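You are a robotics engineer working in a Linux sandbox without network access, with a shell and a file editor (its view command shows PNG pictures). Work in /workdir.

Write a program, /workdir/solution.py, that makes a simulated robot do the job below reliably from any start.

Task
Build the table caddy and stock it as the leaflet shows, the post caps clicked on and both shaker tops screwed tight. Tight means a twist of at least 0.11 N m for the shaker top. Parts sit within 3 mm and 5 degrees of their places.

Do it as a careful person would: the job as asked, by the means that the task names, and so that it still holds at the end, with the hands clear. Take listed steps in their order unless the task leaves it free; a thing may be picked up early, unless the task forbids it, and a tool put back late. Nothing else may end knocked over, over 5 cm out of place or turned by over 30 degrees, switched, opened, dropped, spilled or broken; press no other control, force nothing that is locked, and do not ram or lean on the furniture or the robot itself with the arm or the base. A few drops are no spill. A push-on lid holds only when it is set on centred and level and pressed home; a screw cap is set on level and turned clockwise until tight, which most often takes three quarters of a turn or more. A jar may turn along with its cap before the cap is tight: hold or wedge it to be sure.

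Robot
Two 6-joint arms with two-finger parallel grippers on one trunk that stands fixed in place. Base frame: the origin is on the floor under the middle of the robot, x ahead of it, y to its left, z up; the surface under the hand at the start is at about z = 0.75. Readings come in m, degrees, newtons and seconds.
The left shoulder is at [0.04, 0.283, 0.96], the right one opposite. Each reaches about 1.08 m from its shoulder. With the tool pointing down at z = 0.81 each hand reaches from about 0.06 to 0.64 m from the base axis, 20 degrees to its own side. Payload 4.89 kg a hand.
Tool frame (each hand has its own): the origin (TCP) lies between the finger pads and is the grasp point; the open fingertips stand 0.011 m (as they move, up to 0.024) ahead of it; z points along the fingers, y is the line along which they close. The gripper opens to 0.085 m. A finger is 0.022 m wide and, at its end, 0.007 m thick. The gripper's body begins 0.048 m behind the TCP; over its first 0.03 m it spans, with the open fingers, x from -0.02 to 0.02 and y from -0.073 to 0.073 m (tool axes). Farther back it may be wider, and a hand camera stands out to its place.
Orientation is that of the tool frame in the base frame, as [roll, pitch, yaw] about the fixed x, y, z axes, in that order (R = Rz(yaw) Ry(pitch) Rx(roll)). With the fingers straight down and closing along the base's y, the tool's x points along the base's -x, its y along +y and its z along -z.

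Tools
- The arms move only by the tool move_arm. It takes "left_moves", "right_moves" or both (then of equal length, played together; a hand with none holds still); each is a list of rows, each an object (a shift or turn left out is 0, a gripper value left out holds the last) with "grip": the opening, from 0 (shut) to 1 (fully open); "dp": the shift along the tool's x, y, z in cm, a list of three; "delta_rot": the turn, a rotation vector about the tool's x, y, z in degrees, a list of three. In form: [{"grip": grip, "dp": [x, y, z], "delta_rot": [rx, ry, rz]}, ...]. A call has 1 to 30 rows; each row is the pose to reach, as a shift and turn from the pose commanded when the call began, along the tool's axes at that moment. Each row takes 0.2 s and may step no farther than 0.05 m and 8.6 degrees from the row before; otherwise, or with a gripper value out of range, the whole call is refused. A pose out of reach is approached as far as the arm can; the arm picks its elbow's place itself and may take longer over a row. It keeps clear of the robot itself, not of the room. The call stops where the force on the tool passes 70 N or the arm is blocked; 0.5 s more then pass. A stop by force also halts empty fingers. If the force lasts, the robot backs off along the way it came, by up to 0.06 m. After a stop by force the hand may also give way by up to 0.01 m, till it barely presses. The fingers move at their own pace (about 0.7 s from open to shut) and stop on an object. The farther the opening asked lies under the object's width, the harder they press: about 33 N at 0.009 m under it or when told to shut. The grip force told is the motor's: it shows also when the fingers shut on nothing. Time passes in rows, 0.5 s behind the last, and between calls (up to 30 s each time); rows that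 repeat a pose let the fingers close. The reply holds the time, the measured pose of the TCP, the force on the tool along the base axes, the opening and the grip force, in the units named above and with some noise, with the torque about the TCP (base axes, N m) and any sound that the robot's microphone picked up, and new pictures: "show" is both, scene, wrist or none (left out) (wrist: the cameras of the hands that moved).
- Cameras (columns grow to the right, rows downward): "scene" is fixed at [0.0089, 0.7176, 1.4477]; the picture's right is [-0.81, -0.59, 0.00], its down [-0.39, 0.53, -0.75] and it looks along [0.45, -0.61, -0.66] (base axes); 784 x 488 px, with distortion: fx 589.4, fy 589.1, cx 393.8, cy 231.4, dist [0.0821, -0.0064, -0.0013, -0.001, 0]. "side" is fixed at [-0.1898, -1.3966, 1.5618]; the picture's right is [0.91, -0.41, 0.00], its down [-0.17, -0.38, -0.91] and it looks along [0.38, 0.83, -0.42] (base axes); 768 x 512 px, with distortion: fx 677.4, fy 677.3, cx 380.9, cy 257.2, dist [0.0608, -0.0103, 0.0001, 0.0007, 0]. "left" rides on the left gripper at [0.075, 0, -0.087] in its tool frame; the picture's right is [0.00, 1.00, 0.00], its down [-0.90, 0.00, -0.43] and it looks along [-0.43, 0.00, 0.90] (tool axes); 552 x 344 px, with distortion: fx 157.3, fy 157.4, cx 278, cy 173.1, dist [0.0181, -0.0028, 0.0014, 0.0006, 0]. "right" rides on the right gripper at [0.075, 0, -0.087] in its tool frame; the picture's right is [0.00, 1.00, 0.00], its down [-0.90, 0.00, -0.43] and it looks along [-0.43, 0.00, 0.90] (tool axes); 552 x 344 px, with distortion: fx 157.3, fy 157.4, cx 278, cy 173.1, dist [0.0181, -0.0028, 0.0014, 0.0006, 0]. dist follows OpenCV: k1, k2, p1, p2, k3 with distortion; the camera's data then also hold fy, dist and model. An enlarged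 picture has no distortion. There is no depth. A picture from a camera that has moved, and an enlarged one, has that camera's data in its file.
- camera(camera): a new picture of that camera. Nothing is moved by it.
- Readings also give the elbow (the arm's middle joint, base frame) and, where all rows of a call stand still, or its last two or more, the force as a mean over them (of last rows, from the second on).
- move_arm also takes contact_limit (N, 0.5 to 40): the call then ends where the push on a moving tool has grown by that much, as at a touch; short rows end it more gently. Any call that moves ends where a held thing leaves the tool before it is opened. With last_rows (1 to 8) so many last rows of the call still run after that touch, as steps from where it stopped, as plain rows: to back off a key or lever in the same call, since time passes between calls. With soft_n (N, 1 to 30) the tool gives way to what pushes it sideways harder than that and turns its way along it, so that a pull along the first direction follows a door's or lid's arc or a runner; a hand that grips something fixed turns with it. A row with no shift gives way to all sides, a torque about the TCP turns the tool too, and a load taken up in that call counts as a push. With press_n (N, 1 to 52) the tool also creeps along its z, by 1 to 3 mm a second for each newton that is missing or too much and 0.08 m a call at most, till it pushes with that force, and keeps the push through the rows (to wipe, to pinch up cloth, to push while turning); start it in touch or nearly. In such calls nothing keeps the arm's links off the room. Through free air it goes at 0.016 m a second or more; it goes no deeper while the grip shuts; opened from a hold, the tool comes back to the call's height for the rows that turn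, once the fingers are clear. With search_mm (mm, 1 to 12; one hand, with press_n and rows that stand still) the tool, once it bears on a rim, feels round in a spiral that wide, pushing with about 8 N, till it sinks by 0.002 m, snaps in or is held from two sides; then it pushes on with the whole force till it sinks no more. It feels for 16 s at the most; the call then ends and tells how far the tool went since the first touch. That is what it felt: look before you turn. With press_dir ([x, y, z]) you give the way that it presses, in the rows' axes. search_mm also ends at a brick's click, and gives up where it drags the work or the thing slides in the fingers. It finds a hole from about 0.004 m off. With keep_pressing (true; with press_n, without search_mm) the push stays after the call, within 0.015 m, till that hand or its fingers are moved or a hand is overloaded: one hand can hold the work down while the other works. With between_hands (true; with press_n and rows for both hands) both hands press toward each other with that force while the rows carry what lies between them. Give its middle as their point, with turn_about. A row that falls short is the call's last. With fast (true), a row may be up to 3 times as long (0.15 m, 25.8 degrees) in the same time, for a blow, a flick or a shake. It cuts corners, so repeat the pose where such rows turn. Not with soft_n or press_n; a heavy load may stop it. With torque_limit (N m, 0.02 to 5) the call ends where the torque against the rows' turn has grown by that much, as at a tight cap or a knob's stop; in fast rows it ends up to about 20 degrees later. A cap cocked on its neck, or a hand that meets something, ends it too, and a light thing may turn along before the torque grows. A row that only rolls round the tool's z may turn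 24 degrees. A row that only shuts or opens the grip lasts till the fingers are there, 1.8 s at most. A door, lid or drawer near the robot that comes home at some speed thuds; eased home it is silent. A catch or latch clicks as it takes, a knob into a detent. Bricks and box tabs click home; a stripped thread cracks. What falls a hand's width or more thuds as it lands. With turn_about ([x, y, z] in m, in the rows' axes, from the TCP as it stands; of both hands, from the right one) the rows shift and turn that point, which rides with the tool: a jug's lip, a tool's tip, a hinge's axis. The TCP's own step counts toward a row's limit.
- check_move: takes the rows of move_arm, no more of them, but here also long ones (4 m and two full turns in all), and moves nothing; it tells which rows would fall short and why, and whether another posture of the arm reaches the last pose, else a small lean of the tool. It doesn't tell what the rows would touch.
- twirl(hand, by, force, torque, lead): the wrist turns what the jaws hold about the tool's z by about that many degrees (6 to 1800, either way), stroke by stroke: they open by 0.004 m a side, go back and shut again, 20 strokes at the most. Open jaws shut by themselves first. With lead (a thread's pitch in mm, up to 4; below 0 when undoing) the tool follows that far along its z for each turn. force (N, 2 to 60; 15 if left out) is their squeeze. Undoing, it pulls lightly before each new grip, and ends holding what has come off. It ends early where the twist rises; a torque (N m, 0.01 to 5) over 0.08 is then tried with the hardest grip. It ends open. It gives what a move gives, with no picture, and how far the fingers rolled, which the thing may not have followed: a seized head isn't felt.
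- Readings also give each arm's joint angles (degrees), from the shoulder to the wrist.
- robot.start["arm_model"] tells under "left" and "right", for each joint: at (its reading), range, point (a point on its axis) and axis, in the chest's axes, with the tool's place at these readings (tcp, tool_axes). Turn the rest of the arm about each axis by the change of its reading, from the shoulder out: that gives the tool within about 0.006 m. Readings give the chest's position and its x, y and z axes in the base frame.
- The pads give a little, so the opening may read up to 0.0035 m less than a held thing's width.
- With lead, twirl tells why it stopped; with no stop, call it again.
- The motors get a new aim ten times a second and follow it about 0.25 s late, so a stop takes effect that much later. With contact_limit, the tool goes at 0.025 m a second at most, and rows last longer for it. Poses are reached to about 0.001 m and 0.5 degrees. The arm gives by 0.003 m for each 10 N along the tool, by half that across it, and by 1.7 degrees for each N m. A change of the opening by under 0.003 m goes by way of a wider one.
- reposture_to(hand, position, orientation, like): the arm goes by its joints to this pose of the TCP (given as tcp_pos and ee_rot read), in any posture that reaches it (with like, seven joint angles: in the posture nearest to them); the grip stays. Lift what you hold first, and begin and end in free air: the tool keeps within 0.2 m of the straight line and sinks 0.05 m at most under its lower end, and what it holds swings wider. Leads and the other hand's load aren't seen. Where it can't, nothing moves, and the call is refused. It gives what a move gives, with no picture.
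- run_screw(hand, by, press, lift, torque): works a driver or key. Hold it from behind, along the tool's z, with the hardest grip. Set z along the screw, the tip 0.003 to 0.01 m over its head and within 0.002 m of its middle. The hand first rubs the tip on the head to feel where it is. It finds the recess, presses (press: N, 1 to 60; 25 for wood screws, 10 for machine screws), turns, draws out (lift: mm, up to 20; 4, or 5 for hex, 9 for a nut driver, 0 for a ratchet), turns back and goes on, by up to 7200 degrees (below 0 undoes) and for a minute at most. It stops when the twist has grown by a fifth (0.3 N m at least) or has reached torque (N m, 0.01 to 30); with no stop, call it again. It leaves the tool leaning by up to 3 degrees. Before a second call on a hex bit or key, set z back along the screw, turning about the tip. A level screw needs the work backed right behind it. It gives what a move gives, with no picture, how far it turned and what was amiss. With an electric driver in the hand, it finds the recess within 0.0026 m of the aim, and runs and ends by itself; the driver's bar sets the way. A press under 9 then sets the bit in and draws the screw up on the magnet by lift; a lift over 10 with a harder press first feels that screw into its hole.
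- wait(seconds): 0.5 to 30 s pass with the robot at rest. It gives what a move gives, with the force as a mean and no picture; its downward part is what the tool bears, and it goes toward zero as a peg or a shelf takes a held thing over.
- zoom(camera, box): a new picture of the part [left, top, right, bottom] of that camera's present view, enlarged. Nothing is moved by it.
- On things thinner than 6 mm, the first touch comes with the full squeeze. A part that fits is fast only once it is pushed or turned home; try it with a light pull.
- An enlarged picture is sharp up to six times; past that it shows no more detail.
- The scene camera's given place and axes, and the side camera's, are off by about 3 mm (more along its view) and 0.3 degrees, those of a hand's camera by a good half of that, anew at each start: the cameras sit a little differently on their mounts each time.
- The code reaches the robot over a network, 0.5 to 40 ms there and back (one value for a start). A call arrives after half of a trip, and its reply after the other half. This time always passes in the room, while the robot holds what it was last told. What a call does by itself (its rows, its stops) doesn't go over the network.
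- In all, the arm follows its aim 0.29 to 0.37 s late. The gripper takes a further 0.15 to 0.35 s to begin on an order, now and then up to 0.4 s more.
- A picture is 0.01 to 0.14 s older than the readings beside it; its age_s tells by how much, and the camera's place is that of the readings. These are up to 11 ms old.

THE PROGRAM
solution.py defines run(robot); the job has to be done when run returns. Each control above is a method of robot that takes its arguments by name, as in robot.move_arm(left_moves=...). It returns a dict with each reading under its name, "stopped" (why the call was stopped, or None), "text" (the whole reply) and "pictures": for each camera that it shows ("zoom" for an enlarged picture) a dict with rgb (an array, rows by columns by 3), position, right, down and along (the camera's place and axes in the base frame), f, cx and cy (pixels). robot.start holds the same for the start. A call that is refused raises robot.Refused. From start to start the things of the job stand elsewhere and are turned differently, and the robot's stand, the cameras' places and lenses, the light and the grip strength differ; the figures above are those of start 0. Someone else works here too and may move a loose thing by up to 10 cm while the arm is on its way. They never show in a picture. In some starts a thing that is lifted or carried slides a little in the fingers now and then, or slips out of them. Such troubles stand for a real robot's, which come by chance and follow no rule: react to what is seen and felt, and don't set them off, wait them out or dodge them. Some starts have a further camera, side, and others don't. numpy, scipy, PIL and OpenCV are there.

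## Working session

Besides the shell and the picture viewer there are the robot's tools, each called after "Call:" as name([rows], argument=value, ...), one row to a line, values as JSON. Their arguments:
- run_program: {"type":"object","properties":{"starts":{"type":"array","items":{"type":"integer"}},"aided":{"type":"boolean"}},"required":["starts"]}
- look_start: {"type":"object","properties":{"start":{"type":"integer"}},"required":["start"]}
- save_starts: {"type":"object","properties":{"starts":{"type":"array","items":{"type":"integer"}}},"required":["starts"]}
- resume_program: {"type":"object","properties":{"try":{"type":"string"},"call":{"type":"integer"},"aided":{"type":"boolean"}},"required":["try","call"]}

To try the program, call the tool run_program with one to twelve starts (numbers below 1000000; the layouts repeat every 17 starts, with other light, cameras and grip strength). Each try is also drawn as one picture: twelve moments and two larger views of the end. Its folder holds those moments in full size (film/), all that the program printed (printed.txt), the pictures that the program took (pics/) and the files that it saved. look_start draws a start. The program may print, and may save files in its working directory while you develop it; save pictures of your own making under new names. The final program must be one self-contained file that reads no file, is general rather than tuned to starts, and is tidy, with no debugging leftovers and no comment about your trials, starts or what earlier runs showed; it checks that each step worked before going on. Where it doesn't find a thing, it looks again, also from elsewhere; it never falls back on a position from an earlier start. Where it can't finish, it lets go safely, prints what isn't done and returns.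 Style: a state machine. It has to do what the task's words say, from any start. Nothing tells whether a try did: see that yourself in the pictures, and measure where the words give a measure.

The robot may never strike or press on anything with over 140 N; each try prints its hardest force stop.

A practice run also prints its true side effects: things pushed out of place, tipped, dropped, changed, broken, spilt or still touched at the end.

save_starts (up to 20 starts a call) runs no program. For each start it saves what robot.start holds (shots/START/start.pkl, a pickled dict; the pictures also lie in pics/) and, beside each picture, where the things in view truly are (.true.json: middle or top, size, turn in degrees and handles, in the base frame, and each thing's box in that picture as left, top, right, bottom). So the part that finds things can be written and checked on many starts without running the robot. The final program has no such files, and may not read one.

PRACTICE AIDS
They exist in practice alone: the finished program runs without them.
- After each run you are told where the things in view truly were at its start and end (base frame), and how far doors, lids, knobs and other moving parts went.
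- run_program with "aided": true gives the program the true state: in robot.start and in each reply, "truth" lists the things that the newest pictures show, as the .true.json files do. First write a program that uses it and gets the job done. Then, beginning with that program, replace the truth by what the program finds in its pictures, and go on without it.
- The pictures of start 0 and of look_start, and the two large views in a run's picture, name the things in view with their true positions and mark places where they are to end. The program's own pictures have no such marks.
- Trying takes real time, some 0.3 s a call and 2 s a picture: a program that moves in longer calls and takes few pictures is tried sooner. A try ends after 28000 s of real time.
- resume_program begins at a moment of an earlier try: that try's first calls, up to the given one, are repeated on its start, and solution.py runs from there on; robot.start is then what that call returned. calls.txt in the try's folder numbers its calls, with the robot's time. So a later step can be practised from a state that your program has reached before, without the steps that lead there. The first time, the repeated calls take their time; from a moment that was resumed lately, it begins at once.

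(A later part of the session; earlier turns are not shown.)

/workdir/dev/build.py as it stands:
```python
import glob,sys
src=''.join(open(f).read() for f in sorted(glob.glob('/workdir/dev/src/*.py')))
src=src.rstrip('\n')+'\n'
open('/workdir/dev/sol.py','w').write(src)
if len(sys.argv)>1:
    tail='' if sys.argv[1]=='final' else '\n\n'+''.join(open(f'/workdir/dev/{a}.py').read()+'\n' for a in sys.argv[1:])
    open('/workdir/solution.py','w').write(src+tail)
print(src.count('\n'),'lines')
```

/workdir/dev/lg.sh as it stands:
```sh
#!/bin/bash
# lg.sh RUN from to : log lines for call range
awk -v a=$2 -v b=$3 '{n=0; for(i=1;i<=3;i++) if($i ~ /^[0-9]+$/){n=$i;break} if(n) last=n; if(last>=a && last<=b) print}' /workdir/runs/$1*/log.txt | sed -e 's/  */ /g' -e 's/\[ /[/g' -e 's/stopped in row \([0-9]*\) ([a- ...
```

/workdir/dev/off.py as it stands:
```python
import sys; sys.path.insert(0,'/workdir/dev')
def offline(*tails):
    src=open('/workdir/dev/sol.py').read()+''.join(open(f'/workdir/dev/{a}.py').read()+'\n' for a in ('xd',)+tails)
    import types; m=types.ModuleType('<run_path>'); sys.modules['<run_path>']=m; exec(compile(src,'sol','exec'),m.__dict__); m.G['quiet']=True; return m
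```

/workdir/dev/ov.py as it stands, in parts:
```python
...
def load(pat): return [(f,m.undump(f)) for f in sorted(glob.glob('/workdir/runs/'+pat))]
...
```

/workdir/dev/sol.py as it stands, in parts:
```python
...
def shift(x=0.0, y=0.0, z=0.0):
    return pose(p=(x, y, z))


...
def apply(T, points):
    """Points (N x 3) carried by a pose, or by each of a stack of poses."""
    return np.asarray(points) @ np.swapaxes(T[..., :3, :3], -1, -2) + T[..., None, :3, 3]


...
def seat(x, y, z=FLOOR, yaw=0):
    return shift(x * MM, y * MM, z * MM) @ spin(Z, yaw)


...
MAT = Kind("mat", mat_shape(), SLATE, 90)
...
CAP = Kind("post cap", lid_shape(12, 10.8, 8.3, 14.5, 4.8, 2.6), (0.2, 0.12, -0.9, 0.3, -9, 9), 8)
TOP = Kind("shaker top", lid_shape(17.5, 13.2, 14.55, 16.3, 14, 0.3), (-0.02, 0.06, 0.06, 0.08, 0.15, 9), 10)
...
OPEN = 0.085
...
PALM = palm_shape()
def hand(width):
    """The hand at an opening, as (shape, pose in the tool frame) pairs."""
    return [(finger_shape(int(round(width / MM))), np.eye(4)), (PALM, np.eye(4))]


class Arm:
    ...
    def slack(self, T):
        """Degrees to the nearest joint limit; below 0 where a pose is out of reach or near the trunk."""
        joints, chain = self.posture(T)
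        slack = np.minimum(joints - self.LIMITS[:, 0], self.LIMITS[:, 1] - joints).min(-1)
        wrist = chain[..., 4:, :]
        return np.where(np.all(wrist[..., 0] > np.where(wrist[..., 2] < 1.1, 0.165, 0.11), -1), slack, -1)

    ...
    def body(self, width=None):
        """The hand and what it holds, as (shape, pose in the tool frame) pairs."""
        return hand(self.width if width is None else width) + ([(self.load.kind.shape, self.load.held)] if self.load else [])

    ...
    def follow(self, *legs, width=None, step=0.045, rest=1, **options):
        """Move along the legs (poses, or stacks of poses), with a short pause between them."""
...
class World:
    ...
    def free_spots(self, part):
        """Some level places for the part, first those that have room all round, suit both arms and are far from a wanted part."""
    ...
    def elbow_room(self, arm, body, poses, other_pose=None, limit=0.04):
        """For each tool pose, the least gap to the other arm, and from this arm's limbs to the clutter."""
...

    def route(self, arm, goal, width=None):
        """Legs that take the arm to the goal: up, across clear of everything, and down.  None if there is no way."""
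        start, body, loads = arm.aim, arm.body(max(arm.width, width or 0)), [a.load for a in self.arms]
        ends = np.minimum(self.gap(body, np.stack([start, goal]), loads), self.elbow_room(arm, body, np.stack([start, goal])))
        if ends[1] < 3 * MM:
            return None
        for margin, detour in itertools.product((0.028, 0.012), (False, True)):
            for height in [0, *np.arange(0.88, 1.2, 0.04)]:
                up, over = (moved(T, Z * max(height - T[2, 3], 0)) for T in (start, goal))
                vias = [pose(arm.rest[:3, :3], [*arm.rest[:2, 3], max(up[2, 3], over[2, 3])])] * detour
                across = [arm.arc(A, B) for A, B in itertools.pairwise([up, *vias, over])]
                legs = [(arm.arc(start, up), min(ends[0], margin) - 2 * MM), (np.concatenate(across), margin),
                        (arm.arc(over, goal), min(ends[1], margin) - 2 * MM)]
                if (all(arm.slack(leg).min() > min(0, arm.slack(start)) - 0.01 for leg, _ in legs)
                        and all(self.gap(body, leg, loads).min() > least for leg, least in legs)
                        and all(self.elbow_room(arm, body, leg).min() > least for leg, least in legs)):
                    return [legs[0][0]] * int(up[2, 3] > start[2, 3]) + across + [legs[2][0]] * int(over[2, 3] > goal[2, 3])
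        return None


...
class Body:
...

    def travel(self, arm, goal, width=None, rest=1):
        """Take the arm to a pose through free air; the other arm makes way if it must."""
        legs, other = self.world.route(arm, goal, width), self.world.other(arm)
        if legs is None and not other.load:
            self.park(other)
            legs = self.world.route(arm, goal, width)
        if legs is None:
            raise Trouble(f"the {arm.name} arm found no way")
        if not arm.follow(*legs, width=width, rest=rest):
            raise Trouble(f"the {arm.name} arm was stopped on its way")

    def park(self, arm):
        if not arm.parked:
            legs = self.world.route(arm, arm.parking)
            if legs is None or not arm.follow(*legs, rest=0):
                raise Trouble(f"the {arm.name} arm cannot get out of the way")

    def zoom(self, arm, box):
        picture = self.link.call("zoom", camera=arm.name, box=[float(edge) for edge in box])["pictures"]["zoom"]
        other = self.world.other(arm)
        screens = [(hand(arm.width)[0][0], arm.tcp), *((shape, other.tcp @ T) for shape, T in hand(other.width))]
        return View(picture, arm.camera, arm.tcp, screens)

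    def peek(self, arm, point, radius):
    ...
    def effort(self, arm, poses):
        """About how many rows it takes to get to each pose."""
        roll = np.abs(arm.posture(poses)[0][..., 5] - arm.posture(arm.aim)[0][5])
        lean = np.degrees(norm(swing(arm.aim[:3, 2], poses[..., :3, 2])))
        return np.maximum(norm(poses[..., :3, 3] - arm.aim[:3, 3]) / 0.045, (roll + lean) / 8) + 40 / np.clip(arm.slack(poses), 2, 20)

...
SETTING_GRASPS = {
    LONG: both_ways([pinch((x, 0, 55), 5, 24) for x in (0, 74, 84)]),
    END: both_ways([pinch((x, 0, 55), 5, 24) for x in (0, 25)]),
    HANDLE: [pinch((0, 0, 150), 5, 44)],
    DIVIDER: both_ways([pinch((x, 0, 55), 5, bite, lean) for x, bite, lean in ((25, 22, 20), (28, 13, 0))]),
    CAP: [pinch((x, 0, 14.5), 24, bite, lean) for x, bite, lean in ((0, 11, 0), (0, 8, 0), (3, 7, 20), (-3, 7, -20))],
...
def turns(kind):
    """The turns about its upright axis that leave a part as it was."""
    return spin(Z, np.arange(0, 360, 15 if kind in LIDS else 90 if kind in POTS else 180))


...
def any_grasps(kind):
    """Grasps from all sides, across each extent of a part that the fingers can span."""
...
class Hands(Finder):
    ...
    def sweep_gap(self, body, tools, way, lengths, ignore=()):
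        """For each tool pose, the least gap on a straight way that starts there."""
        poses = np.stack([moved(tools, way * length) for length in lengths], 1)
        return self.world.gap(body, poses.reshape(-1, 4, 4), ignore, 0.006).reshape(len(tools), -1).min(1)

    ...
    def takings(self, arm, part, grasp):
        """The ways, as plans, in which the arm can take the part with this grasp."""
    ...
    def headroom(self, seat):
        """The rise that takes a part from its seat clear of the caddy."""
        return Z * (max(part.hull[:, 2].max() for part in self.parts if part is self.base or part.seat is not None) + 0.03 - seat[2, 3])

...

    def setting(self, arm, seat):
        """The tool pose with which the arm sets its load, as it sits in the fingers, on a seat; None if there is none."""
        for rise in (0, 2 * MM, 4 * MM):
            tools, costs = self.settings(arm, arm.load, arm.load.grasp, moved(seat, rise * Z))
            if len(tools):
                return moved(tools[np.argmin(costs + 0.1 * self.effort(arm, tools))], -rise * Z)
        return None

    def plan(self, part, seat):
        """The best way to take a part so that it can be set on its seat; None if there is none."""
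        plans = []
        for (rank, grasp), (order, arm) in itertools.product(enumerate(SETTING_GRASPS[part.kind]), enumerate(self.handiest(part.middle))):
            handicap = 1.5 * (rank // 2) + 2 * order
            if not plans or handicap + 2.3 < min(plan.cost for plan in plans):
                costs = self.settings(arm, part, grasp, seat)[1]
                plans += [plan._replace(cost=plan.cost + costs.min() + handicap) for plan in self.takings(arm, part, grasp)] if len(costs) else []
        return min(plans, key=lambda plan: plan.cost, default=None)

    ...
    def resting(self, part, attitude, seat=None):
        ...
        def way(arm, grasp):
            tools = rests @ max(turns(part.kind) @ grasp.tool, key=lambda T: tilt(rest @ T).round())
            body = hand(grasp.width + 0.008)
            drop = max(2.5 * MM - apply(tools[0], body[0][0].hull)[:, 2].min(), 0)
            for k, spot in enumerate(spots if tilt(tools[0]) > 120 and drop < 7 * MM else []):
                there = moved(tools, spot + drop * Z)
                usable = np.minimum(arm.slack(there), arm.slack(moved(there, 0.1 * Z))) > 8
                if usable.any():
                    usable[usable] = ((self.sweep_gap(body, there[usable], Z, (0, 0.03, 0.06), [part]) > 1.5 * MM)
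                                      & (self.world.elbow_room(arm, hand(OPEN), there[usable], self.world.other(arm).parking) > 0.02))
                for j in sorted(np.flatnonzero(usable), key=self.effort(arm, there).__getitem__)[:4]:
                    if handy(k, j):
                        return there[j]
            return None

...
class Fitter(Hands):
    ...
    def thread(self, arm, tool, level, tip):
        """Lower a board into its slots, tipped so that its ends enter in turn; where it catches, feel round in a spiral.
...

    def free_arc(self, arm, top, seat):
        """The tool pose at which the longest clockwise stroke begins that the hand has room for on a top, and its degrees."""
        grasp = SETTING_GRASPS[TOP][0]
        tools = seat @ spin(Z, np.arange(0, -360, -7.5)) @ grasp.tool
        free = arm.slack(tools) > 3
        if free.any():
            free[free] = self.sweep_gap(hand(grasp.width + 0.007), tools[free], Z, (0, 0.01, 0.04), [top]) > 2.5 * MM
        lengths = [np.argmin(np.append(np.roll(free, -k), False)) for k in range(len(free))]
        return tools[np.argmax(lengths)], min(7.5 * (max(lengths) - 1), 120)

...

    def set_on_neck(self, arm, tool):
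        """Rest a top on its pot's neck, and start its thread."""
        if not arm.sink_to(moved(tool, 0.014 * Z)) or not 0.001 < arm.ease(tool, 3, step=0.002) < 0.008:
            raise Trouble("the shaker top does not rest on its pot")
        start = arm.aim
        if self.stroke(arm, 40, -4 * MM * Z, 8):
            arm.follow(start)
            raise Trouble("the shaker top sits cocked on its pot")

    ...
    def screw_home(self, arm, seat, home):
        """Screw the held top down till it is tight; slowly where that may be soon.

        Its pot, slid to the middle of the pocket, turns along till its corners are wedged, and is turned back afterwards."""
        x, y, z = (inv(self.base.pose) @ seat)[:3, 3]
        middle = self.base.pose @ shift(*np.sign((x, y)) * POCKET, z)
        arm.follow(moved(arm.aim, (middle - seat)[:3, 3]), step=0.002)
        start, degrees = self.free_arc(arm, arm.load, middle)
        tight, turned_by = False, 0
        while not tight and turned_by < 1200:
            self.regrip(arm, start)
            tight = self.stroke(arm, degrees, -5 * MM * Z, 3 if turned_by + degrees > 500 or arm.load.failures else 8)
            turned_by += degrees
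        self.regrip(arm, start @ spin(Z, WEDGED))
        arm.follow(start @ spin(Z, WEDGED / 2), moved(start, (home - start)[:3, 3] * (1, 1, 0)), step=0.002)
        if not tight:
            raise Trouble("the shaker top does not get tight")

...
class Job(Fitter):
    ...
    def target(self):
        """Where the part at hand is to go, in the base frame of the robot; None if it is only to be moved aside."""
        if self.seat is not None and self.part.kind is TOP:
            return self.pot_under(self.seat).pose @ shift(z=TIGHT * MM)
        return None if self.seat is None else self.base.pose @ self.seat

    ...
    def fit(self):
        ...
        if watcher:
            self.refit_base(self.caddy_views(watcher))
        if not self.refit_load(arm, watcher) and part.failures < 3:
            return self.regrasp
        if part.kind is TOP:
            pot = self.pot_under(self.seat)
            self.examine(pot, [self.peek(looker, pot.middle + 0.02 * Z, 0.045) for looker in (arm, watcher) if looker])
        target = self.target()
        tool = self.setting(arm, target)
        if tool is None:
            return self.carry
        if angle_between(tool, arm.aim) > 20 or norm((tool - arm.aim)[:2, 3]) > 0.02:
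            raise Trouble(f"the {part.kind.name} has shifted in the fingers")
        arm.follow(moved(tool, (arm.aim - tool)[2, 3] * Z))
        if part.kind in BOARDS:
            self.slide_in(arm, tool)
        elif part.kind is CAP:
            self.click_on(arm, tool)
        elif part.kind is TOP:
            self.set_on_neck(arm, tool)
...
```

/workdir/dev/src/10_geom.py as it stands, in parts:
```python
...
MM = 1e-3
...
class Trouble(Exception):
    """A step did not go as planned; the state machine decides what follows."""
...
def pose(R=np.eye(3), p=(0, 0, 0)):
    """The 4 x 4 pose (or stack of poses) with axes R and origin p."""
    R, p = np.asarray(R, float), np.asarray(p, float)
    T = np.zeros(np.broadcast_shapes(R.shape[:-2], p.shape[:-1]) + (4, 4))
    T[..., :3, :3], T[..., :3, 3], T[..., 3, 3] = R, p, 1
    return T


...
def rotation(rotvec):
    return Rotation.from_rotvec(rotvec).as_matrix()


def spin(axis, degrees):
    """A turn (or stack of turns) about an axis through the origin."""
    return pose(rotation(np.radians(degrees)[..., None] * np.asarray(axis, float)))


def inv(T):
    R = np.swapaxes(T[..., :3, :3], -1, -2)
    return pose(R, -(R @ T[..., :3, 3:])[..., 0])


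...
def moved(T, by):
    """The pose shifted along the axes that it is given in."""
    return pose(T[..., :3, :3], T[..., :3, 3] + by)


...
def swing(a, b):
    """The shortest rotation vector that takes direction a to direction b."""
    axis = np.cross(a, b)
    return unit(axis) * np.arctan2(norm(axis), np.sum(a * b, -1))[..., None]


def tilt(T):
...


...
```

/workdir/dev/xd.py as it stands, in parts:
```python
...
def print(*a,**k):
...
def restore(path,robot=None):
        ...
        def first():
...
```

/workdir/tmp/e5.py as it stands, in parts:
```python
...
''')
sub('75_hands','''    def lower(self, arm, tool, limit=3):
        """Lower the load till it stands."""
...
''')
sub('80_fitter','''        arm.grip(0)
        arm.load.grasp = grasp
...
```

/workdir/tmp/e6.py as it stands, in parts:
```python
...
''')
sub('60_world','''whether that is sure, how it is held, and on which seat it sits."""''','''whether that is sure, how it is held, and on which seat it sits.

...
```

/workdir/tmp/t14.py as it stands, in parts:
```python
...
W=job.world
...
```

```bash
cd /workdir && dev/lg.sh 048_start94 680 760 170 | grep -v "^ [0-9]* [0-9.]* [lr] [0-9]* True"
```

```text
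 680 1088.6 l 18 contact=4 True [301.7 97.4 779.5] err [0. 1.1 -0.1] [0.2 -0. 0.2] F=[-0.4 -0.6 -1.4] M=[0.05 -0.02 0. ] w=49.0 
 682 1090.8 l 1 w0 True [301.7 97.3 779.4] err [0.1 0.6 -0. ] [0.1 -0. 0.1] F=[0.1 -0.3 -0.2] M=[-0.01 -0.03 -0.01] w=34.4 
== 683 carry 1093s real 1089 cpu 108 shaker top
== 684 fit 1097s real 1092 cpu 108 shaker top
 > 685 still_there BASE sup 0.62 n 342 d=(-0.1 -0.3 0.2) r=(-0.5 -0.0 0.1) (444.0 125.2 750.2) yaw -88.3 tilt 0.5 
 > 686 refit_load TOP sup 0.83 n 113 d=(0.3 0.3 -0.3) r=(-0.1 0.2 0.0) (421.5 38.4 869.2) yaw -119.0 tilt 0.4 
 > 687 examine PEPPER sup 0.76 n 79 d=(0.4 0.3 1.1) r=(-0.0 0.1 -0.8) (421.3 39.7 769.1) yaw -89.2 tilt 0.1 
 689 1099.6 l 5 contact=4 True [422. 40.6 882.2] err [0.6 -0.4 -0. ] [0.1 -0.2 -0.2] F=[-0.6 -0.4 -0.3] M=[-0.02 -0.02 -0.05] w=34.4 
 693 1104.7 l 8 contact=3 False [421.7 41. 868.8] err [0.3 0. 3.9] [0.1 -0.2 -0.2] F=[-0.1 0.7 0.3] M=[0.02 -0.01 -0.01] w=34.4 STOP8 touch
 694 1106.9 l 8 torque_=0.2 True [421.3 40.8 868.6] err [-0.4 -0.2 -0.2] [-0.2 0. 0.2] F=[0.3 -1. 0.6] M=[-0.02 0.02 0.04] w=34.4 
== 694 screw 1107s real 1104 cpu 109 shaker top
 697 1112.8 l 15 w42 True [419.6 39. 868.3] err [-0.6 0. -0.5] [-0.2 -0. 0.2] F=[-0.3 0.1 -0.5] M=[0. 0. 0.01] w=42.4 
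 699 1115.7 l 1 w0 exc [419.4 37.7 865.2] err [-0.5 0.1 0.4] [-0.1 0.3 0.3] F=[1.2 0.1 0.5] M=[-0.02 0. -0.02] w=28.5 
!! 699 Trouble: the shaker top slipped out of the fingers.
== 699 recover 1116s real 1114 cpu 109 shaker top
 700 1116.9 l 1 w34 True [419.4 37.7 865.2] err [-0.5 0.1 0.4] [-0.1 0.3 -0.2] F=[-0.2 -0.1 -0.1] M=[-0.02 0. -0.01] w=34.5 
 702 1121.2 r 1 w46 True [381.2 -550.6 1100.2] err [0.6 -0.6 0.2] [0.1 -0. 0.2] F=[0.8 0.4 0.2] M=[0.02 0.01 -0.03] w=45.5 
== 703 choose 1122s real 1118 cpu 109 shaker top
== 703 resume 1122s real 1118 cpu 109 shaker top
 > 709 match_caddy BASE sup 0.49 n 2058 d=(-1.3 -29.5 0.0) r=(-0.0 -0.0 -13.2) (414.7 125.6 750.0) yaw -101.6 tilt 0.0 
!! 709 Trouble: the caddy is not where it was.
== 709 recover 1127s real 1123 cpu 110 shaker top
 710 1129.0 l 1 w40 True [333. 221.7 1026.6] err [-0.5 0.7 -0.2] [0.1 -0. -0.2] F=[-0.3 -0.5 -0.5] M=[0.01 0. 0.02] w=40.3 
 712 1131.2 r 1 w52 True [381.2 -550.6 1100.2] err [0.6 -0.6 0.2] [0.1 -0. 0.2] F=[-0.3 0.5 -0.3] M=[0.03 0.04 -0.01] w=51.6 
== 713 relocate 1132s real 1126 cpu 110 shaker top
 > 728 match_caddy BASE sup 0.55 n 4253 d=(-1.2 -29.2 0.0) r=(-0.0 -0.0 -13.1) (415.0 125.5 750.0) yaw -101.5 tilt 0.0 
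 > 734 match_caddy BASE sup 0.52 n 2468 d=(0.2 -0.4 -0.0) r=(-0.0 -0.0 -0.1) (414.5 125.4 750.0) yaw -101.6 tilt 0.0 
== 734 choose 1152s real 1143 cpu 114 shaker top
== 734 resume 1152s real 1143 cpu 114 shaker top
 > 740 match_caddy BASE sup 0.54 n 2358 d=(-0.1 0.1 0.1) r=(-0.0 -0.0 -0.0) (414.6 125.5 750.1) yaw -101.6 tilt 0.0 
 > 744 study TOP sup 0.84 n 252 d=(-5.4 -1.6 3.8) r=(-0.7 -0.6 40.6) (372.9 42.5 839.5) yaw 149.4 tilt 0.6 col 0.92
 > seize shaker top left cost 3.9 open 49 tool (372.9 42.2 869.0) yaw -135.7 tilt 179.4 grasp (0.0 0.0 29.6) yaw 180.0 tilt 180.0
 745 1167.5 l 10 w49 True [372.8 41.1 939.4] err [0. -0.4 0.4] [0.1 0.1 0.2] F=[1. -0.4 -0.2] M=[-0.02 0.02 -0.03] w=49.2 
 > 746 still_there TOP sup 0.77 n 127 d=(0.1 -0.3 -0.1) r=(0.0 -0.1 -0.3) (372.6 42.5 839.4) yaw -105.9 tilt 0.5 
 747 1171.7 l 18 contact=4 True [372.9 42. 869.1] err [0. -0.2 0.1] [0.1 0.1 0.3] F=[0. 0.4 0.3] M=[-0.02 -0.05 -0.04] w=49.2 
 748 1173.5 l 1 w0 True [372.9 42.1 869.1] err [0. -0.1 0.1] [0.1 0.1 0.2] F=[-0.1 -1.3 0.8] M=[0.02 -0.02 0.01] w=34.5 
== 748 screw 1174s real 1160 cpu 118 shaker top
 750 1176.9 l 5 w42 True [370.6 45. 868.9] err [-0.3 -0.6 -0.1] [-0. 0.3 0.1] F=[-0.4 -0.3 0.5] M=[0.01 0. 0. ] w=42.3 
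 752 1179.9 l 1 w0 True [371. 45.9 864.5] err [0.1 -0. 0.6] [-0. -0.1 0.2] F=[0. 0.1 0.1] M=[-0.01 -0.02 0. ] w=34.1 
 754 1189.8 l 43 torque_=0.2 True [371.5 45.2 863.6] err [0.6 -0.7 -0.3] [-0.2 -0.2 0. ] F=[2.4 0. 1.2] M=[-0.06 -0.07 -0.01] w=34.1 
 755 1192.3 l 7 w42 True [370.4 45.7 863.8] err [-0.5 -0.2 -0.1] [0. -0. -0.1] F=[0.1 -0.2 0. ] M=[0.01 -0.02 0.02] w=42.1 
 756 1194.1 l 1 w0 True [370.5 45.7 863.9] err [-0.4 -0.2 0. ] [0. -0. 0.] F=[2.1 0.6 0.3] M=[0. 0. -0.01] w=34.0 
 758 1204.1 l 43 torque_=0.2 True [370.6 45.7 863.8] err [-0.3 -0.2 -0.1] [-0. -0.3 0.3] F=[1.1 0.1 0.4] M=[0.04 -0.04 0.02] w=34.0 
 759 1206.7 l 8 w42 True [370.5 45.8 864.5] err [-0.4 -0.1 0.6] [0.2 -0.1 0.2] F=[-0.4 0.7 1. ] M=[-0.04 0.02 0. ] w=41.9 
 760 1208.6 l 1 w0 True [370.8 45.8 864.5] err [-0.1 -0.1 0.6] [0.2 -0.1 0.2] F=[0. 0.2 3.1] M=[-0.03 0.12 -0.02] w=34.0 
```

```bash
cd /workdir && python3 - <<'EOF'
import sys; sys.path.insert(0,'dev'); from ed import *
cut('65_moves','    def travel(','    def zoom(','''    def travel(self, arm, goal, width=None, rest=1):
        """Take the arm to a pose through free air; the other arm makes way if it is free and would be too near."""
        legs, other = self.world.route(arm, goal, width), self.world.other(arm)
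        if not other.load and (legs is None or self.world.elbow_room(arm, arm.body(), goal[None])[0] < 0.03):
            self.park(other)
            legs = self.world.route(arm, goal, width)
        if legs is None:
            raise Trouble(f"the {arm.name} arm found no way")
        if not arm.follow(*legs, width=width, rest=rest):
            raise Trouble(f"the {arm.name} arm was stopped on its way")

    def park(self, arm):
        """Take the arm out of the way; if the other one bars that, it draws back first."""
        if arm.parked:
            return
        legs, other = self.world.route(arm, arm.parking), self.world.other(arm)
        if legs is None and (back := self.world.route(other, other.rest, squeeze=True)):
            other.follow(*back, rest=0)
        legs = legs or self.world.route(arm, arm.parking, squeeze=True)
        if legs is None or not arm.follow(*legs, rest=0):
            raise Trouble(f"the {arm.name} arm cannot get out of the way")

''')
sub('60_world','''    def route(self, arm, goal, width=None):
        """Legs that take the arm to the goal: up, across clear of everything, and down.  None if there is no way."""
''','''    def route(self, arm, goal, width=None, squeeze=False):
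        """Legs that take the arm to the goal: up, across clear of everything, and down.  None if there is no way.

        With squeeze, a way will do that passes the other arm with less room than usual."""
''')
sub('60_world','''        for margin, detour in itertools.product((0.028, 0.012), (False, True)):
''','''        for (margin, pardon), detour in itertools.product([(0.028, 0), (0.012, 0)] + [(0.012, 0.012)] * squeeze, (False, True)):
''')
sub('60_world','''self.elbow_room(arm, body, leg).min() > least for leg''','''self.elbow_room(arm, body, leg).min() > least - pardon for leg''')
cut('75_hands','    def setting(self','    def plan(self','''    def setting(self, arm, seat, inertia=0.1):
        """The tool pose with which the arm sets its load, as it sits in the fingers, on a seat; None if there is none.

        A pose will do that leaves the load a short drop.  With more inertia, one near the present pose is preferred."""
        options = []
        for drop in (0, 2, 4):
            tools, costs = self.settings(arm, arm.load, arm.load.grasp, moved(seat, drop * MM * Z))
            if len(tools):
                options += zip(costs + 4 * drop + inertia * self.effort(arm, tools), moved(tools, -drop * MM * Z))
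        return min(options, key=lambda option: option[0], default=(None, None))[1]

''')
sub('90_job','''        tool = self.setting(arm, target)
        if tool is None:
            return self.carry
        if angle''','''        tool = self.setting(arm, target, inertia=1.2)
        if tool is None:
            return self.carry
        if angle''')
cut('80_fitter','    def free_arc(','    def set_on_neck(','''    def free_arcs(self, arm, top, seat):
        """Tool poses all round a top, and for each the degrees of the clockwise stroke that the hand has room for from there."""
        grasp = SETTING_GRASPS[TOP][0]
        tools = seat @ spin(Z, np.arange(0, -360, -7.5)) @ grasp.tool
        free = arm.slack(tools) > 3
        if free.any():
            free[free] = self.sweep_gap(hand(grasp.width + 0.007), tools[free], Z, (0, 0.01, 0.04), [top]) > 2.5 * MM
        lengths = np.array([np.argmin(np.append(np.roll(free, -k), False)) for k in range(len(free))])
        return tools, 7.5 * (lengths - 1)

    def settings(self, arm, part, grasp, seat):
        """For a top, the hand also needs room to start the thread."""
        if part.kind is not TOP:
            return super().settings(arm, part, grasp, seat)
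        tools, degrees = self.free_arcs(arm, part, seat)
        usable = (degrees > 40) & (tilt(grasp.tool) > 165) & (arm.slack(moved(tools, self.headroom(seat))) > 2)
        tops = tools[usable] @ inv(grasp.tool)
        return pose(rotation(swing(tops[:, :3, 2], Z)) @ tops[:, :3, :3], seat[:3, 3]) @ grasp.tool, 150 / np.minimum(degrees[usable], 120)

''')
sub('80_fitter','''        start, degrees = self.free_arc(arm, arm.load, middle)
        tight, turned_by = False, 0
''','''        tools, arcs = self.free_arcs(arm, arm.load, middle)
        start, degrees, tight, turned_by = tools[arcs.argmax()], min(arcs.max(), 120), False, 0
        if degrees < 30:
            raise Trouble("the hand has no room to turn the shaker top")
''')
EOF
cat dev/src/10_geom.py dev/src/20_shape.py
```

```text
"""Build the table caddy and stock it as its leaflet shows.

The program is a state machine (class Job).  It finds every part by fitting a
model of it to pictures from the hand cameras, plans grasps and paths against a
model of the table, and checks each step by sight and touch before it goes on.
Lengths are in metres, except in the drawings of the shapes, which are in mm.
"""
import collections
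import functools
import itertools
import math

import cv2
import numpy as np
from scipy import ndimage
from scipy.spatial import ConvexHull
from scipy.spatial.transform import Rotation

MM = 1e-3
X, Y, Z = np.eye(3)
TABLE = 0.75


class Trouble(Exception):
    """A step did not go as planned; the state machine decides what follows."""


# ------------------------------------------------------------------ geometry

def unit(v):
    v = np.asarray(v, float)
    return v / (np.linalg.norm(v, axis=-1, keepdims=True) + 1e-12)


def norm(v):
    return np.linalg.norm(v, axis=-1)


def pose(R=np.eye(3), p=(0, 0, 0)):
    """The 4 x 4 pose (or stack of poses) with axes R and origin p."""
    R, p = np.asarray(R, float), np.asarray(p, float)
    T = np.zeros(np.broadcast_shapes(R.shape[:-2], p.shape[:-1]) + (4, 4))
    T[..., :3, :3], T[..., :3, 3], T[..., 3, 3] = R, p, 1
    return T


def shift(x=0.0, y=0.0, z=0.0):
    return pose(p=(x, y, z))


def rotation(rotvec):
    return Rotation.from_rotvec(rotvec).as_matrix()


def spin(axis, degrees):
    """A turn (or stack of turns) about an axis through the origin."""
    return pose(rotation(np.radians(degrees)[..., None] * np.asarray(axis, float)))


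def inv(T):
    R = np.swapaxes(T[..., :3, :3], -1, -2)
    return pose(R, -(R @ T[..., :3, 3:])[..., 0])


def apply(T, points):
    """Points (N x 3) carried by a pose, or by each of a stack of poses."""
    return np.asarray(points) @ np.swapaxes(T[..., :3, :3], -1, -2) + T[..., None, :3, 3]


def at(T, point):
    return T[..., :3, :3] @ np.asarray(point, float) + T[..., :3, 3]


def moved(T, by):
    """The pose shifted along the axes that it is given in."""
    return pose(T[..., :3, :3], T[..., :3, 3] + by)


def turned(T, rotvec, about):
    """The pose turned (radians) about a point."""
    R = rotation(rotvec)
    return pose(R @ T[..., :3, :3], (R @ (T[..., :3, 3] - about)[..., None])[..., 0] + about)


def trued(T):
    """The pose without the rounding errors that its axes have gathered."""
    return frame(T[:3, 1], T[:3, 2], T[:3, 3])


def turn_between(A, B):
    """The rotation vector (radians) that takes the axes of A to those of B."""
    return Rotation.from_matrix(B[..., :3, :3] @ np.swapaxes(A[..., :3, :3], -1, -2)).as_rotvec()


def angle_between(A, B):
    return np.degrees(norm(turn_between(A, B)))


def blend(A, B, share):
    share = np.asarray(share, float)[..., None]
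    return pose(rotation(share * turn_between(A, B)) @ A[:3, :3], A[:3, 3] + share * (B[:3, 3] - A[:3, 3]))


def swing(a, b):
    """The shortest rotation vector that takes direction a to direction b."""
    axis = np.cross(a, b)
    return unit(axis) * np.arctan2(norm(axis), np.sum(a * b, -1))[..., None]


def tilt(T):
    return np.degrees(np.arccos(np.clip(T[..., 2, 2], -1, 1)))


def heading(T):
    return math.degrees(math.atan2(T[1, 0], T[0, 0]))


def frame(y, z, origin):
    x, z = unit(np.cross(y, z)), unit(z)
    return pose(np.stack([x, np.cross(z, x), z], -1), origin)


DOWN = pose(np.diag([-1.0, 1.0, -1.0]))


# -------------------------------------------------------------------- shapes

class Shape:
    """A rigid body: solids for hiding and collision, edge samples for fitting.

    An edge sample is a point on the core line of a rounded edge, with the
    edge's direction, the normals of its two faces and its radius."""

    def __init__(self, spacing=4.0):
        self.spacing, self.solids, self._samples = spacing, [], []

    def edge(self, start, end, a, b, radius=0.3):
        start, end, a, b = (np.array(v, float) for v in (start, end, a, b))
        count = max(2, int(norm(end - start) / self.spacing))
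        for share in np.arange(1, count + 1) / (count + 1):
            core = start + share * (end - start) - radius * (a + b) / (1 + a @ b)
            self._samples.append([*core * MM, *unit(end - start), *a, *b, radius * MM])

    def rim(self, centre, r, a, b, radius=0.3, arc=(0, 360)):
        """A circular edge; a and b are the normals of its faces as (outward, upward)."""
        count = max(2, int(math.radians(arc[1] - arc[0]) * r / self.spacing))
        for R in spin(Z, arc[0] + (np.arange(count) + 0.5) / count * (arc[1] - arc[0]))[:, :3, :3]:
            na, nb = R @ unit([a[0], 0, a[1]]), R @ unit([b[0], 0, b[1]])
            core = np.array(centre) + r * R[:, 0] - radius * (na + nb) / (1 + na @ nb)
            self._samples.append([*core * MM, *R[:, 1], *na, *nb, radius * MM])

    def solid(self, low, high, corner=0.0):
        """A box whose upright edges are rounded by corner."""
        low, high = np.minimum(low, high) * MM, np.maximum(low, high) * MM
        self.solids.append(((low + high) / 2, (high - low) / 2, corner * MM))

    def block(self, low, high, corner=0.3, radius=0.3, ends=(-1, 1)):
        """A solid with its edges: the upright ones, and the rims at the given ends."""
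        self.solid(low, high, corner if corner > 1 else 0)
        low, high = np.minimum(low, high).astype(float), np.maximum(low, high).astype(float)
        middle, half = (low + high) / 2, (high - low) / 2
        for k, (a, b) in enumerate([(X, Y), (Y, -X), (-X, -Y), (-Y, X)]):
            upright = middle + (a + b) * half
            self.edge(upright - half * Z, upright + half * Z, a, b, corner)
            for end in ends:
                side, reach = middle + (a + end * Z) * half, b * (half - corner)
                if norm(reach) > 0.5:
                    self.edge(side - reach, side + reach, a, end * Z, radius)
                if corner > 1:
                    self.rim(upright - corner * (a + b) + end * half * Z, corner, (1, 0), (0, end),
                             radius, (90 * k, 90 * k + 90))

    def cylinder(self, r, bottom, top, radius=0.3, ends=(-1, 1), x=0.0, y=0.0):
        self.block((x - r, y - r, bottom), (x + r, y + r, top), r, radius, ends)

    def plate(self, outline, thickness, radius=0.4):
        """The edges of a board with this anticlockwise outline in x and z."""
        points = np.array([(x, 0, z) for x, z in outline], float)
        normals = np.cross(Y, unit(np.roll(points, -1, 0) - points))
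        for k, start in enumerate(points):
            for side in (-Y, Y):
                self.edge(start + side * thickness / 2, points[(k + 1) % len(points)] + side * thickness / 2,
                          normals[k], side, radius)
            if np.cross(normals[k - 1], normals[k])[1] < -0.9:
                self.edge(start - Y * thickness / 2, start + Y * thickness / 2, normals[k - 1], normals[k], radius)

    def add(self, other, T):
        """Join another shape, at a pose that is turned by whole quarter turns only."""
        R, samples = T[:3, :3], np.array(other._samples)
        self._samples += list(np.hstack([apply(T, samples[:, :3]), *(samples[:, k:k + 3] @ R.T for k in (3, 6, 9)), samples[:, 12:]]))
        self.solids += [(at(T, centre), np.abs(R) @ half, corner) for centre, half, corner in other.solids]

    def finish(self):
        samples = np.array(self._samples)
        self.core, self.along, self.a, self.b = (samples[:, k:k + 3] for k in (0, 3, 6, 9))
        self.radius, self.outward = samples[:, 12], unit(self.a + self.b)
        self.skin = self.core + self.radius[:, None] * self.outward
        self.low = np.min([centre - half for centre, half, _ in self.solids], 0)
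        self.high = np.max([centre + half for centre, half, _ in self.solids], 0)
        self.middle, self.reach = (self.low + self.high) / 2, norm(self.high - self.low) / 2
        self.hull = self.skin[ConvexHull(self.skin).vertices]
        self.probes = np.vstack([self._frame_of(*solid) for solid in self.solids]).astype(np.float32)
        return self

    def _frame_of(self, centre, half, corner):
        """Points along the twelve edges of a solid."""
        lines = [np.linspace(-h, h, 2 + int(2 * h / MM / max(4, self.spacing))) for h in half]
        points = np.vstack([np.stack(np.meshgrid(*(line if j == k else line[[0, -1]] for j, line in enumerate(lines))), -1).reshape(-1, 3)
                            for k in range(3)])
        inner = np.clip(points[:, :2], corner - half[:2], half[:2] - corner)
        points[:, :2] = inner + corner * unit(points[:, :2] - inner)
        return centre + points

    def distance(self, points):
        """The signed distance of points (in the shape's frame) from its solids."""
        best = np.full(points.shape[:-1], np.inf, np.float32)
        for centre, half, corner in self.solids:
            x, y, z = (np.abs(points[..., k] - np.float32(centre[k])) - np.float32(half[k] - corner * (k < 2))
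                       for k in range(3))
            side = np.hypot(np.maximum(x, 0), np.maximum(y, 0)) + np.minimum(np.maximum(x, y), 0) - np.float32(corner)
            best = np.minimum(best, np.hypot(np.maximum(side, 0), np.maximum(z, 0)) + np.minimum(np.maximum(side, z), 0))
        return best

    def nearest(self, points, limit):
        """For each set of points, its least distance from the solids, up to a limit."""
        near = np.all((points > self.low - limit) & (points < self.high + limit), -1)
        distances = np.full(near.shape, limit, np.float32)
        distances[near] = self.distance(points[near])
        return np.minimum(distances.min(-1), limit)

    def gap(self, other, poses, limit):
        """The gap to another shape at each of its poses in this one's frame, up to a limit."""
        gaps, back = np.full(len(poses), limit), inv(poses)
        near = (self.distance(at(poses, other.middle)) < other.reach + limit) & (other.distance(at(back, self.middle)) < self.reach + limit)
        if near.any():
            gaps[near] = np.minimum(self.nearest(apply(poses[near].astype(np.float32), other.probes), limit),
                                    other.nearest(apply(back[near].astype(np.float32), self.probes), limit))
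        return gaps

    def hides(self, eye, points):
        """Which of the points the solids hide from the eye."""
        hidden = np.zeros(len(points), bool)
        ray = eye - points
        ray = np.where(np.abs(ray) < 1e-9, 1e-9, ray)
        for centre, half, corner in self.solids:
            start, half = points - centre, half - 0.2 * MM
            first, second = (-half - start) / ray, (half - start) / ray
            enter, leave = np.minimum(first, second).max(1), np.maximum(first, second).min(1)
            if corner:
                r = math.hypot(half[0] - corner, half[1] - corner) + corner - 0.3 * MM
                a, b = np.sum(ray[:, :2] ** 2, 1), np.sum(start[:, :2] * ray[:, :2], 1)
                root = np.sqrt(np.maximum(b * b - a * (np.sum(start[:, :2] ** 2, 1) - r * r), 0))
                enter, leave = np.maximum(enter, (-b - root) / a), np.minimum(leave, (-b + root) / a)
            hidden |= np.maximum(enter, 0) < np.minimum(leave, 1)
        return hidden

    def contour(self, eye):
        """Edge points as the eye sees them, their normals, which show, and which are outline."""
        sight = eye - self.core
        front_a, front_b = (np.sum(n * sight, 1) > self.radius for n in (self.a, self.b))
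        grazing = unit(np.cross(self.along, sight))
        grazing *= np.sign(np.sum(grazing * self.outward, 1))[:, None]
        outline = front_a != front_b
        normals = np.where(outline[:, None], grazing, self.outward)
        points = self.core + self.radius[:, None] * normals
        return points, normals, outline | (front_a & front_b & (self.radius < 2.5 * MM)), outline
```

```bash
cd /workdir && python3 dev/build.py && python3 tmp/t14.py | tail -3; (SKIP=4 timeout 500 python3 dev/fake.py "[16,6]" v > tmp/f1.txt 2>&1 &) ; SKIP=5 timeout 500 python3 dev/fake.py "[9,8]"; sleep 20; cut -c1-150 tmp/f1.txt | head -60
```

```text
2334 lines
 slack 12.911037484122144 elbow 0.008678346872329712
rest True
 slack 19.25949527759274 elbow 0.008029863238334656
The caddy is built and stocked.
9 salt:r4 chil:r4 pepp:r4 toot:r4 shak:r4 arc120 shak:l4 arc120 suga:r2 suga:r5 napk:r5 | 324s sim, 68 zooms, 20 cpu
The caddy is built and stocked.
8 salt:l4 chil:r4 pepp:r4 toot:r4 shak:l4 arc120 shak:r4 arc120 suga:r5 napk:r5 | 291s sim, 64 zooms, 17 cpu
== 0 choose 0s real 1 cpu 1 
== 0 take 0s real 1 cpu 1 post cap
== 0 take 0s real 7 cpu 8 napkin wad
 > seize napkin wad left cost 1.5 open 52 tool (515.7 -98.5 860.8) yaw 88.3 tilt 180.0 grasp (0.0 0.0 102.9) yaw 180.0 tilt 180.0
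== 5 carry 12s real 13 cpu 14 napkin wad
== 9 choose 21s real 14 cpu 14 napkin wad
== 9 take 21s real 14 cpu 14 post cap
 > seize post cap right cost 3.1 open 38 tool (280.2 15.4 780.6) yaw -14.3 tilt 180.0 grasp (0.0 0.0 30.7) yaw 180.0 tilt 180.0
== 13 carry 33s real 14 cpu 15 post cap
== 15 fit 40s real 14 cpu 15 post cap
!! sound 21 heard: snap
== 24 choose 52s real 15 cpu 15 post cap
== 24 take 52s real 15 cpu 15 post cap
 > seize post cap right cost 2.8 open 38 tool (574.2 8.3 780.6) yaw -48.3 tilt 180.0 grasp (0.0 0.0 30.7) yaw 180.0 tilt 180.0
== 28 carry 63s real 15 cpu 16 post cap
== 29 fit 66s real 16 cpu 16 post cap
!! sound 35 heard: snap
== 38 choose 77s real 16 cpu 16 post cap
== 38 take 77s real 16 cpu 16 post cap
 > seize post cap right cost 2.8 open 38 tool (385.0 -30.0 788.6) yaw -71.6 tilt 180.0 grasp (0.0 0.0 30.7) yaw 180.0 tilt 180.0
== 42 carry 89s real 16 cpu 17 post cap
== 43 fit 91s real 17 cpu 17 post cap
!! sound 49 heard: snap
== 52 choose 102s real 17 cpu 17 post cap
== 52 take 102s real 17 cpu 17 post cap
 > seize post cap right cost 2.8 open 38 tool (455.0 -21.9 776.5) yaw -90.0 tilt 135.0 grasp (-17.4 0.0 -12.0) yaw 180.0 tilt 45.0
== 56 carry 113s real 21 cpu 22 post cap
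   SLACK right -1.0 (393.5 -64.0 792.1) yaw 0.0 tilt 135.0
   SLACK right -1.0 (386.2 -64.0 799.4) yaw 0.0 tilt 135.0
   SLACK right -1.0 (378.9 -64.0 806.7) yaw 0.0 tilt 135.0
   SLACK right -1.0 (371.6 -64.0 814.0) yaw 0.0 tilt 135.0
   SLACK right -1.0 (364.4 -64.0 821.2) yaw 0.0 tilt 135.0
   SLACK right -1.0 (357.1 -64.0 828.5) yaw 0.0 tilt 135.0
   SLACK right -1.0 (349.8 -64.0 835.8) yaw 0.0 tilt 135.0
   SLACK right -1.0 (349.8 -64.0 835.8) yaw 0.0 tilt 135.0
== 60 choose 123s real 22 cpu 23 post cap
== 60 take 123s real 22 cpu 23 post cap
   SLACK right -1.0 (344.0 -64.5 865.7) yaw 0.9 tilt 141.7
   SLACK right -1.0 (338.2 -65.0 895.8) yaw 0.8 tilt 148.3
 > seize post cap left cost 4.5 open 38 tool (434.3 -64.0 786.1) yaw -180.0 tilt 135.0 grasp (-16.2 0.0 21.6) yaw 180.0 tilt 135.0
== 68 carry 144s real 29 cpu 30 post cap
== 69 fit 148s real 30 cpu 30 post cap
!! sound 76 heard: snap
== 79 choose 164s real 31 cpu 31 post cap
== 79 inspect 164s real 31 cpu 31 
== 82 choose 172s real 31 cpu 31 
== 82 take 172s real 31 cpu 31 salt pot
 > seize salt pot right cost 4.2 open 55 tool (399.0 -160.0 837.4) yaw -111.0 tilt 180.0 grasp (0.0 0.0 79.6) yaw 180.0 tilt 180.0
== 86 carry 181s real 31 cpu 32 salt pot
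== 88 fit 187s real 32 cpu 32 salt pot
== 99 choose 205s real 32 cpu 33 salt pot
== 99 take 205s real 32 cpu 33 chilli pot
 > seize chilli pot right cost 4.2 open 55 tool (512.0 -196.2 837.4) yaw 169.3 tilt 180.0 grasp (0.0 0.0 79.6) yaw 180.0 tilt 180.0
== 103 carry 215s real 33 cpu 33 chilli pot
== 104 fit 219s real 33 cpu 33 chilli pot
== 115 choose 237s real 33 cpu 34 chilli pot
== 115 take 237s real 33 cpu 34 pepper pot
 > seize pepper pot left cost 4.4 open 55 tool (342.5 37.1 829.4) yaw -177.7 tilt 180.0 grasp (0.0 0.0 79.6) yaw 180.0 tilt 180.0
== 120 carry 251s real 34 cpu 34 pepper pot
== 121 fit 254s real 34 cpu 35 pepper pot
```

```bash
cd /workdir && python3 - <<'EOF'
import sys; sys.path.insert(0,'dev'); from ed import *
sub('75_hands','''                usable = np.minimum(arm.slack(there), arm.slack(moved(there, 0.1 * Z))) > 8
''','''                usable = np.min([arm.slack(T) for T in (there, there @ shift(z=-0.08), moved(there, 0.1 * Z))], 0) > 8
''')
EOF
python3 dev/build.py; SKIP=4 timeout 500 python3 dev/fake.py "[16]"; tail -3 tmp/f1.txt; python3 dev/build.py xd; mkdir -p dev/old/src_049 && cp dev/src/*.py dev/old/src_049/; du -sh runs; df -h /workdir | tail -1
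```

```text
2334 lines
Trouble: the post cap cannot be brought to its place.
Not done: one post cap is not fitted; one salt pot is not fitted; one chilli pot is not fitted; one pepper pot is not fitted; one toothpick pot is not fitted; one shaker top is not fitted; one shaker top is not fitted; one sugar carton is not fitted; one napkin wad is not fitted.
16 napk:l1 post:r3 post:r3 post:r3 post:r2 post:r1 post:r1 post:r1 post:r1 post:r1 post:r1 post:r1 post:r1 | 269s sim, 45 zooms, 55 cpu
== 456 stop 440s real 61 cpu 62 
The caddy is built and stocked.
6 post:r3 post:r3 post:r3 post:r3 salt:r4 chil:r4 pepp:r4 toot:r4 shak:r4 arc120 shak:r4 shak:r4 arc120 suga:r5 napk:r5 | 445s sim, 86 zooms, 16 cpu
2334 lines
3.1G	runs
/dev/vda        252G  4.6G   77G   6% /
```

```bash
cd /workdir && SKIP=4 timeout 500 python3 dev/fake.py "[16]" v | cut -c1-150 | sed -n 22,50p
```

```text
== 43 fit 91s real 16 cpu 17 post cap
!! sound 49 heard: snap
== 52 choose 102s real 17 cpu 17 post cap
== 52 take 102s real 17 cpu 17 post cap
 > seize post cap right cost 1.9 open 38 tool (455.0 -14.1 782.3) yaw -90.0 tilt 157.5 grasp (9.6 0.0 -17.8) yaw 0.0 tilt 22.5
== 56 carry 112s real 26 cpu 27 post cap
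== 60 choose 119s real 27 cpu 27 post cap
== 60 take 119s real 27 cpu 27 post cap
 > seize post cap right cost 1.3 open 38 tool (480.0 -80.0 787.1) yaw -120.0 tilt 180.0 grasp (0.0 0.0 -14.8) yaw 180.0 tilt 0.0
== 66 carry 130s real 30 cpu 30 post cap
== 70 choose 137s real 30 cpu 31 post cap
== 70 take 137s real 30 cpu 31 post cap
 > seize post cap right cost 1.3 open 38 tool (480.0 -80.0 787.1) yaw -75.0 tilt 180.0 grasp (0.0 0.0 -14.8) yaw 0.0 tilt 0.0
== 76 carry 148s real 33 cpu 34 post cap
== 80 choose 155s real 34 cpu 34 post cap
== 80 take 155s real 34 cpu 34 post cap
 > seize post cap right cost 1.3 open 38 tool (480.0 -80.0 787.1) yaw -75.0 tilt 180.0 grasp (0.0 0.0 -14.8) yaw 0.0 tilt 0.0
== 86 carry 166s real 37 cpu 37 post cap
== 90 choose 172s real 37 cpu 38 post cap
== 90 take 172s real 37 cpu 38 post cap
 > seize post cap right cost 1.3 open 38 tool (480.0 -80.0 787.1) yaw -75.0 tilt 180.0 grasp (0.0 0.0 -14.8) yaw 0.0 tilt 0.0
== 96 carry 183s real 40 cpu 41 post cap
== 100 choose 190s real 40 cpu 41 post cap
== 100 take 190s real 40 cpu 41 post cap
 > seize post cap right cost 1.3 open 38 tool (480.0 -80.0 787.1) yaw -75.0 tilt 180.0 grasp (0.0 0.0 -14.8) yaw 0.0 tilt 0.0
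== 106 carry 201s real 44 cpu 44 post cap
== 110 choose 208s real 44 cpu 44 post cap
== 110 take 208s real 44 cpu 44 post cap
 > seize post cap right cost 1.3 open 38 tool (480.0 -80.0 787.1) yaw -75.0 tilt 180.0 grasp (0.0 0.0 -14.8) yaw 0.0 tilt 0.0
```

```bash
cd /workdir && cat > tmp/t15.py <<'EOF'
import sys,glob; sys.path.insert(0,'dev')
from off import offline
m=offline(); globals().update({k:v for k,v in m.__dict__.items() if not k.startswith('__') and k!='print'})
job,name=restore(glob.glob('runs/048_start101/ck/0494_take*')[0])
W=job.world; part=job.part; seat=job.target()
part.pose=shift(.479,-.081,.758+.0145)@spin(X,180); part.sure=True
print([ (p.kind.name,(p.middle*1e3).round()) for p in job.parts if p.loose or p.kind is MAT])
spots=W.free_spots(part); print(np.array(spots))
shape=part.kind.shape
rest=spin(X,90)@shift(*-shape.middle); rests=spin(Z,np.arange(0,360,30))@moved(rest,-apply(rest,shape.hull)[:,2].min()*Z)
for gi,grasp in enumerate(any_grasps(CAP)):
    t=tilt(part.pose@grasp.tool)
    if t<126: continue
    tk=[len(job.takings(a,part,grasp)) for a in job.arms]
    tools=rests@max(turns(part.kind)@grasp.tool,key=lambda T:tilt(rest@T).round())
    body=hand(grasp.width+.008); drop=max(2.5*MM-apply(tools[0],body[0][0].hull)[:,2].min(),0)
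    s='%d tilt %.0f -> %.0f takings %s drop %.1f cam %.0f |'%(gi,t,tilt(tools[0]),tk,drop*1e3,apply(tools[0],PALM.hull)[:,2].min()*1e3)
    if tilt(tools[0])>120:
      for arm in job.arms:
        for spot in spots[:4]:
            there=moved(tools,spot+drop*Z)
            a=np.min([arm.slack(T) for T in (there,moved(there,.1*Z))],0)>8; b=arm.slack(there@shift(z=-.08))>8
            c=job.sweep_gap(body,there,Z,(0,.03,.06),[part])>1.5*MM; d=W.elbow_room(arm,hand(OPEN),there,W.other(arm).parking)>.02
            s+=' %d%d%d%d=%d'%(a.sum(),(a&b).sum(),c.sum(),d.sum(),(a&b&c&d).sum())
        s+=' |'
    print(s)
EOF
python3 tmp/t15.py
```

```text
[('mat', array([ 408., -160.,  753.])), ('sugar carton', array([313., 166., 783.])), ('chilli pot', array([ 513., -196.,  796.])), ('toothpick pot', array([ 567., -302.,  795.])), ('shaker top', array([ 377., -377.,  758.])), ('shaker top', array([ 328., -260.,  766.])), ('post cap', array([479., -81., 765.])), ('napkin wad', array([ 604., -109.,  802.])), ('salt pot', array([ 399., -160.,  797.])), ('pepper pot', array([342.,  37., 789.]))]
[[ 0.48 -0.08  0.76]
 [ 0.42 -0.06  0.76]
 [ 0.32 -0.07  0.76]
 [ 0.3  -0.13  0.76]
 [ 0.6   0.    0.75]
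 [ 0.59  0.06  0.75]
 [ 0.43 -0.27  0.76]
 [ 0.59  0.12  0.75]]
24 tilt 135 -> 135 takings [0, 0] drop 0.0 cam 49 | 119012=0 119312=2 88411=0 8789=2 | 1110011=0 108310=2 76412=0 66812=2 |
25 tilt 135 -> 135 takings [0, 0] drop 0.0 cam 20 | 1010012=0 107212=0 76411=0 6589=2 | 107011=0 85210=1 43412=0 33812=1 |
26 tilt 135 -> 135 takings [0, 0] drop 0.6 cam 46 | 119012=0 119312=2 88411=0 8789=2 | 1110011=0 108310=2 76412=0 66812=2 |
27 tilt 135 -> 135 takings [0, 0] drop 0.6 cam 17 | 1010012=0 107212=0 76411=0 6589=2 | 107011=0 85210=1 43412=0 33812=1 |
28 tilt 157 -> 112 takings [15, 15] drop 5.1 cam -1 |
29 tilt 157 -> 112 takings [22, 22] drop 5.1 cam -37 |
30 tilt 157 -> 112 takings [13, 13] drop 7.0 cam -3 |
31 tilt 157 -> 112 takings [22, 22] drop 7.0 cam -38 |
32 tilt 180 -> 90 takings [22, 22] drop 50.4 cam -61 |
33 tilt 180 -> 90 takings [22, 22] drop 50.4 cam -61 |
34 tilt 180 -> 90 takings [22, 22] drop 50.4 cam -61 |
35 tilt 180 -> 90 takings [22, 22] drop 50.4 cam -61 |
36 tilt 157 -> 112 takings [22, 22] drop 5.1 cam -37 |
37 tilt 157 -> 112 takings [15, 15] drop 5.1 cam -1 |
38 tilt 157 -> 112 takings [22, 22] drop 7.0 cam -38 |
39 tilt 157 -> 112 takings [13, 13] drop 7.0 cam -3 |
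40 tilt 135 -> 135 takings [0, 0] drop 0.0 cam 20 | 1010012=0 107212=0 76411=0 6589=2 | 107011=0 85210=1 43412=0 33812=1 |
41 tilt 135 -> 135 takings [0, 0] drop 0.0 cam 49 | 119012=0 119312=2 88411=0 8789=2 | 1110011=0 108310=2 76412=0 66812=2 |
42 tilt 135 -> 135 takings [0, 0] drop 0.6 cam 17 | 1010012=0 107212=0 76411=0 6589=2 | 107011=0 85210=1 43412=0 33812=1 |
43 tilt 135 -> 135 takings [0, 0] drop 0.6 cam 46 | 119012=0 119312=2 88411=0 8789=2 | 1110011=0 108310=2 76412=0 66812=2 |
```

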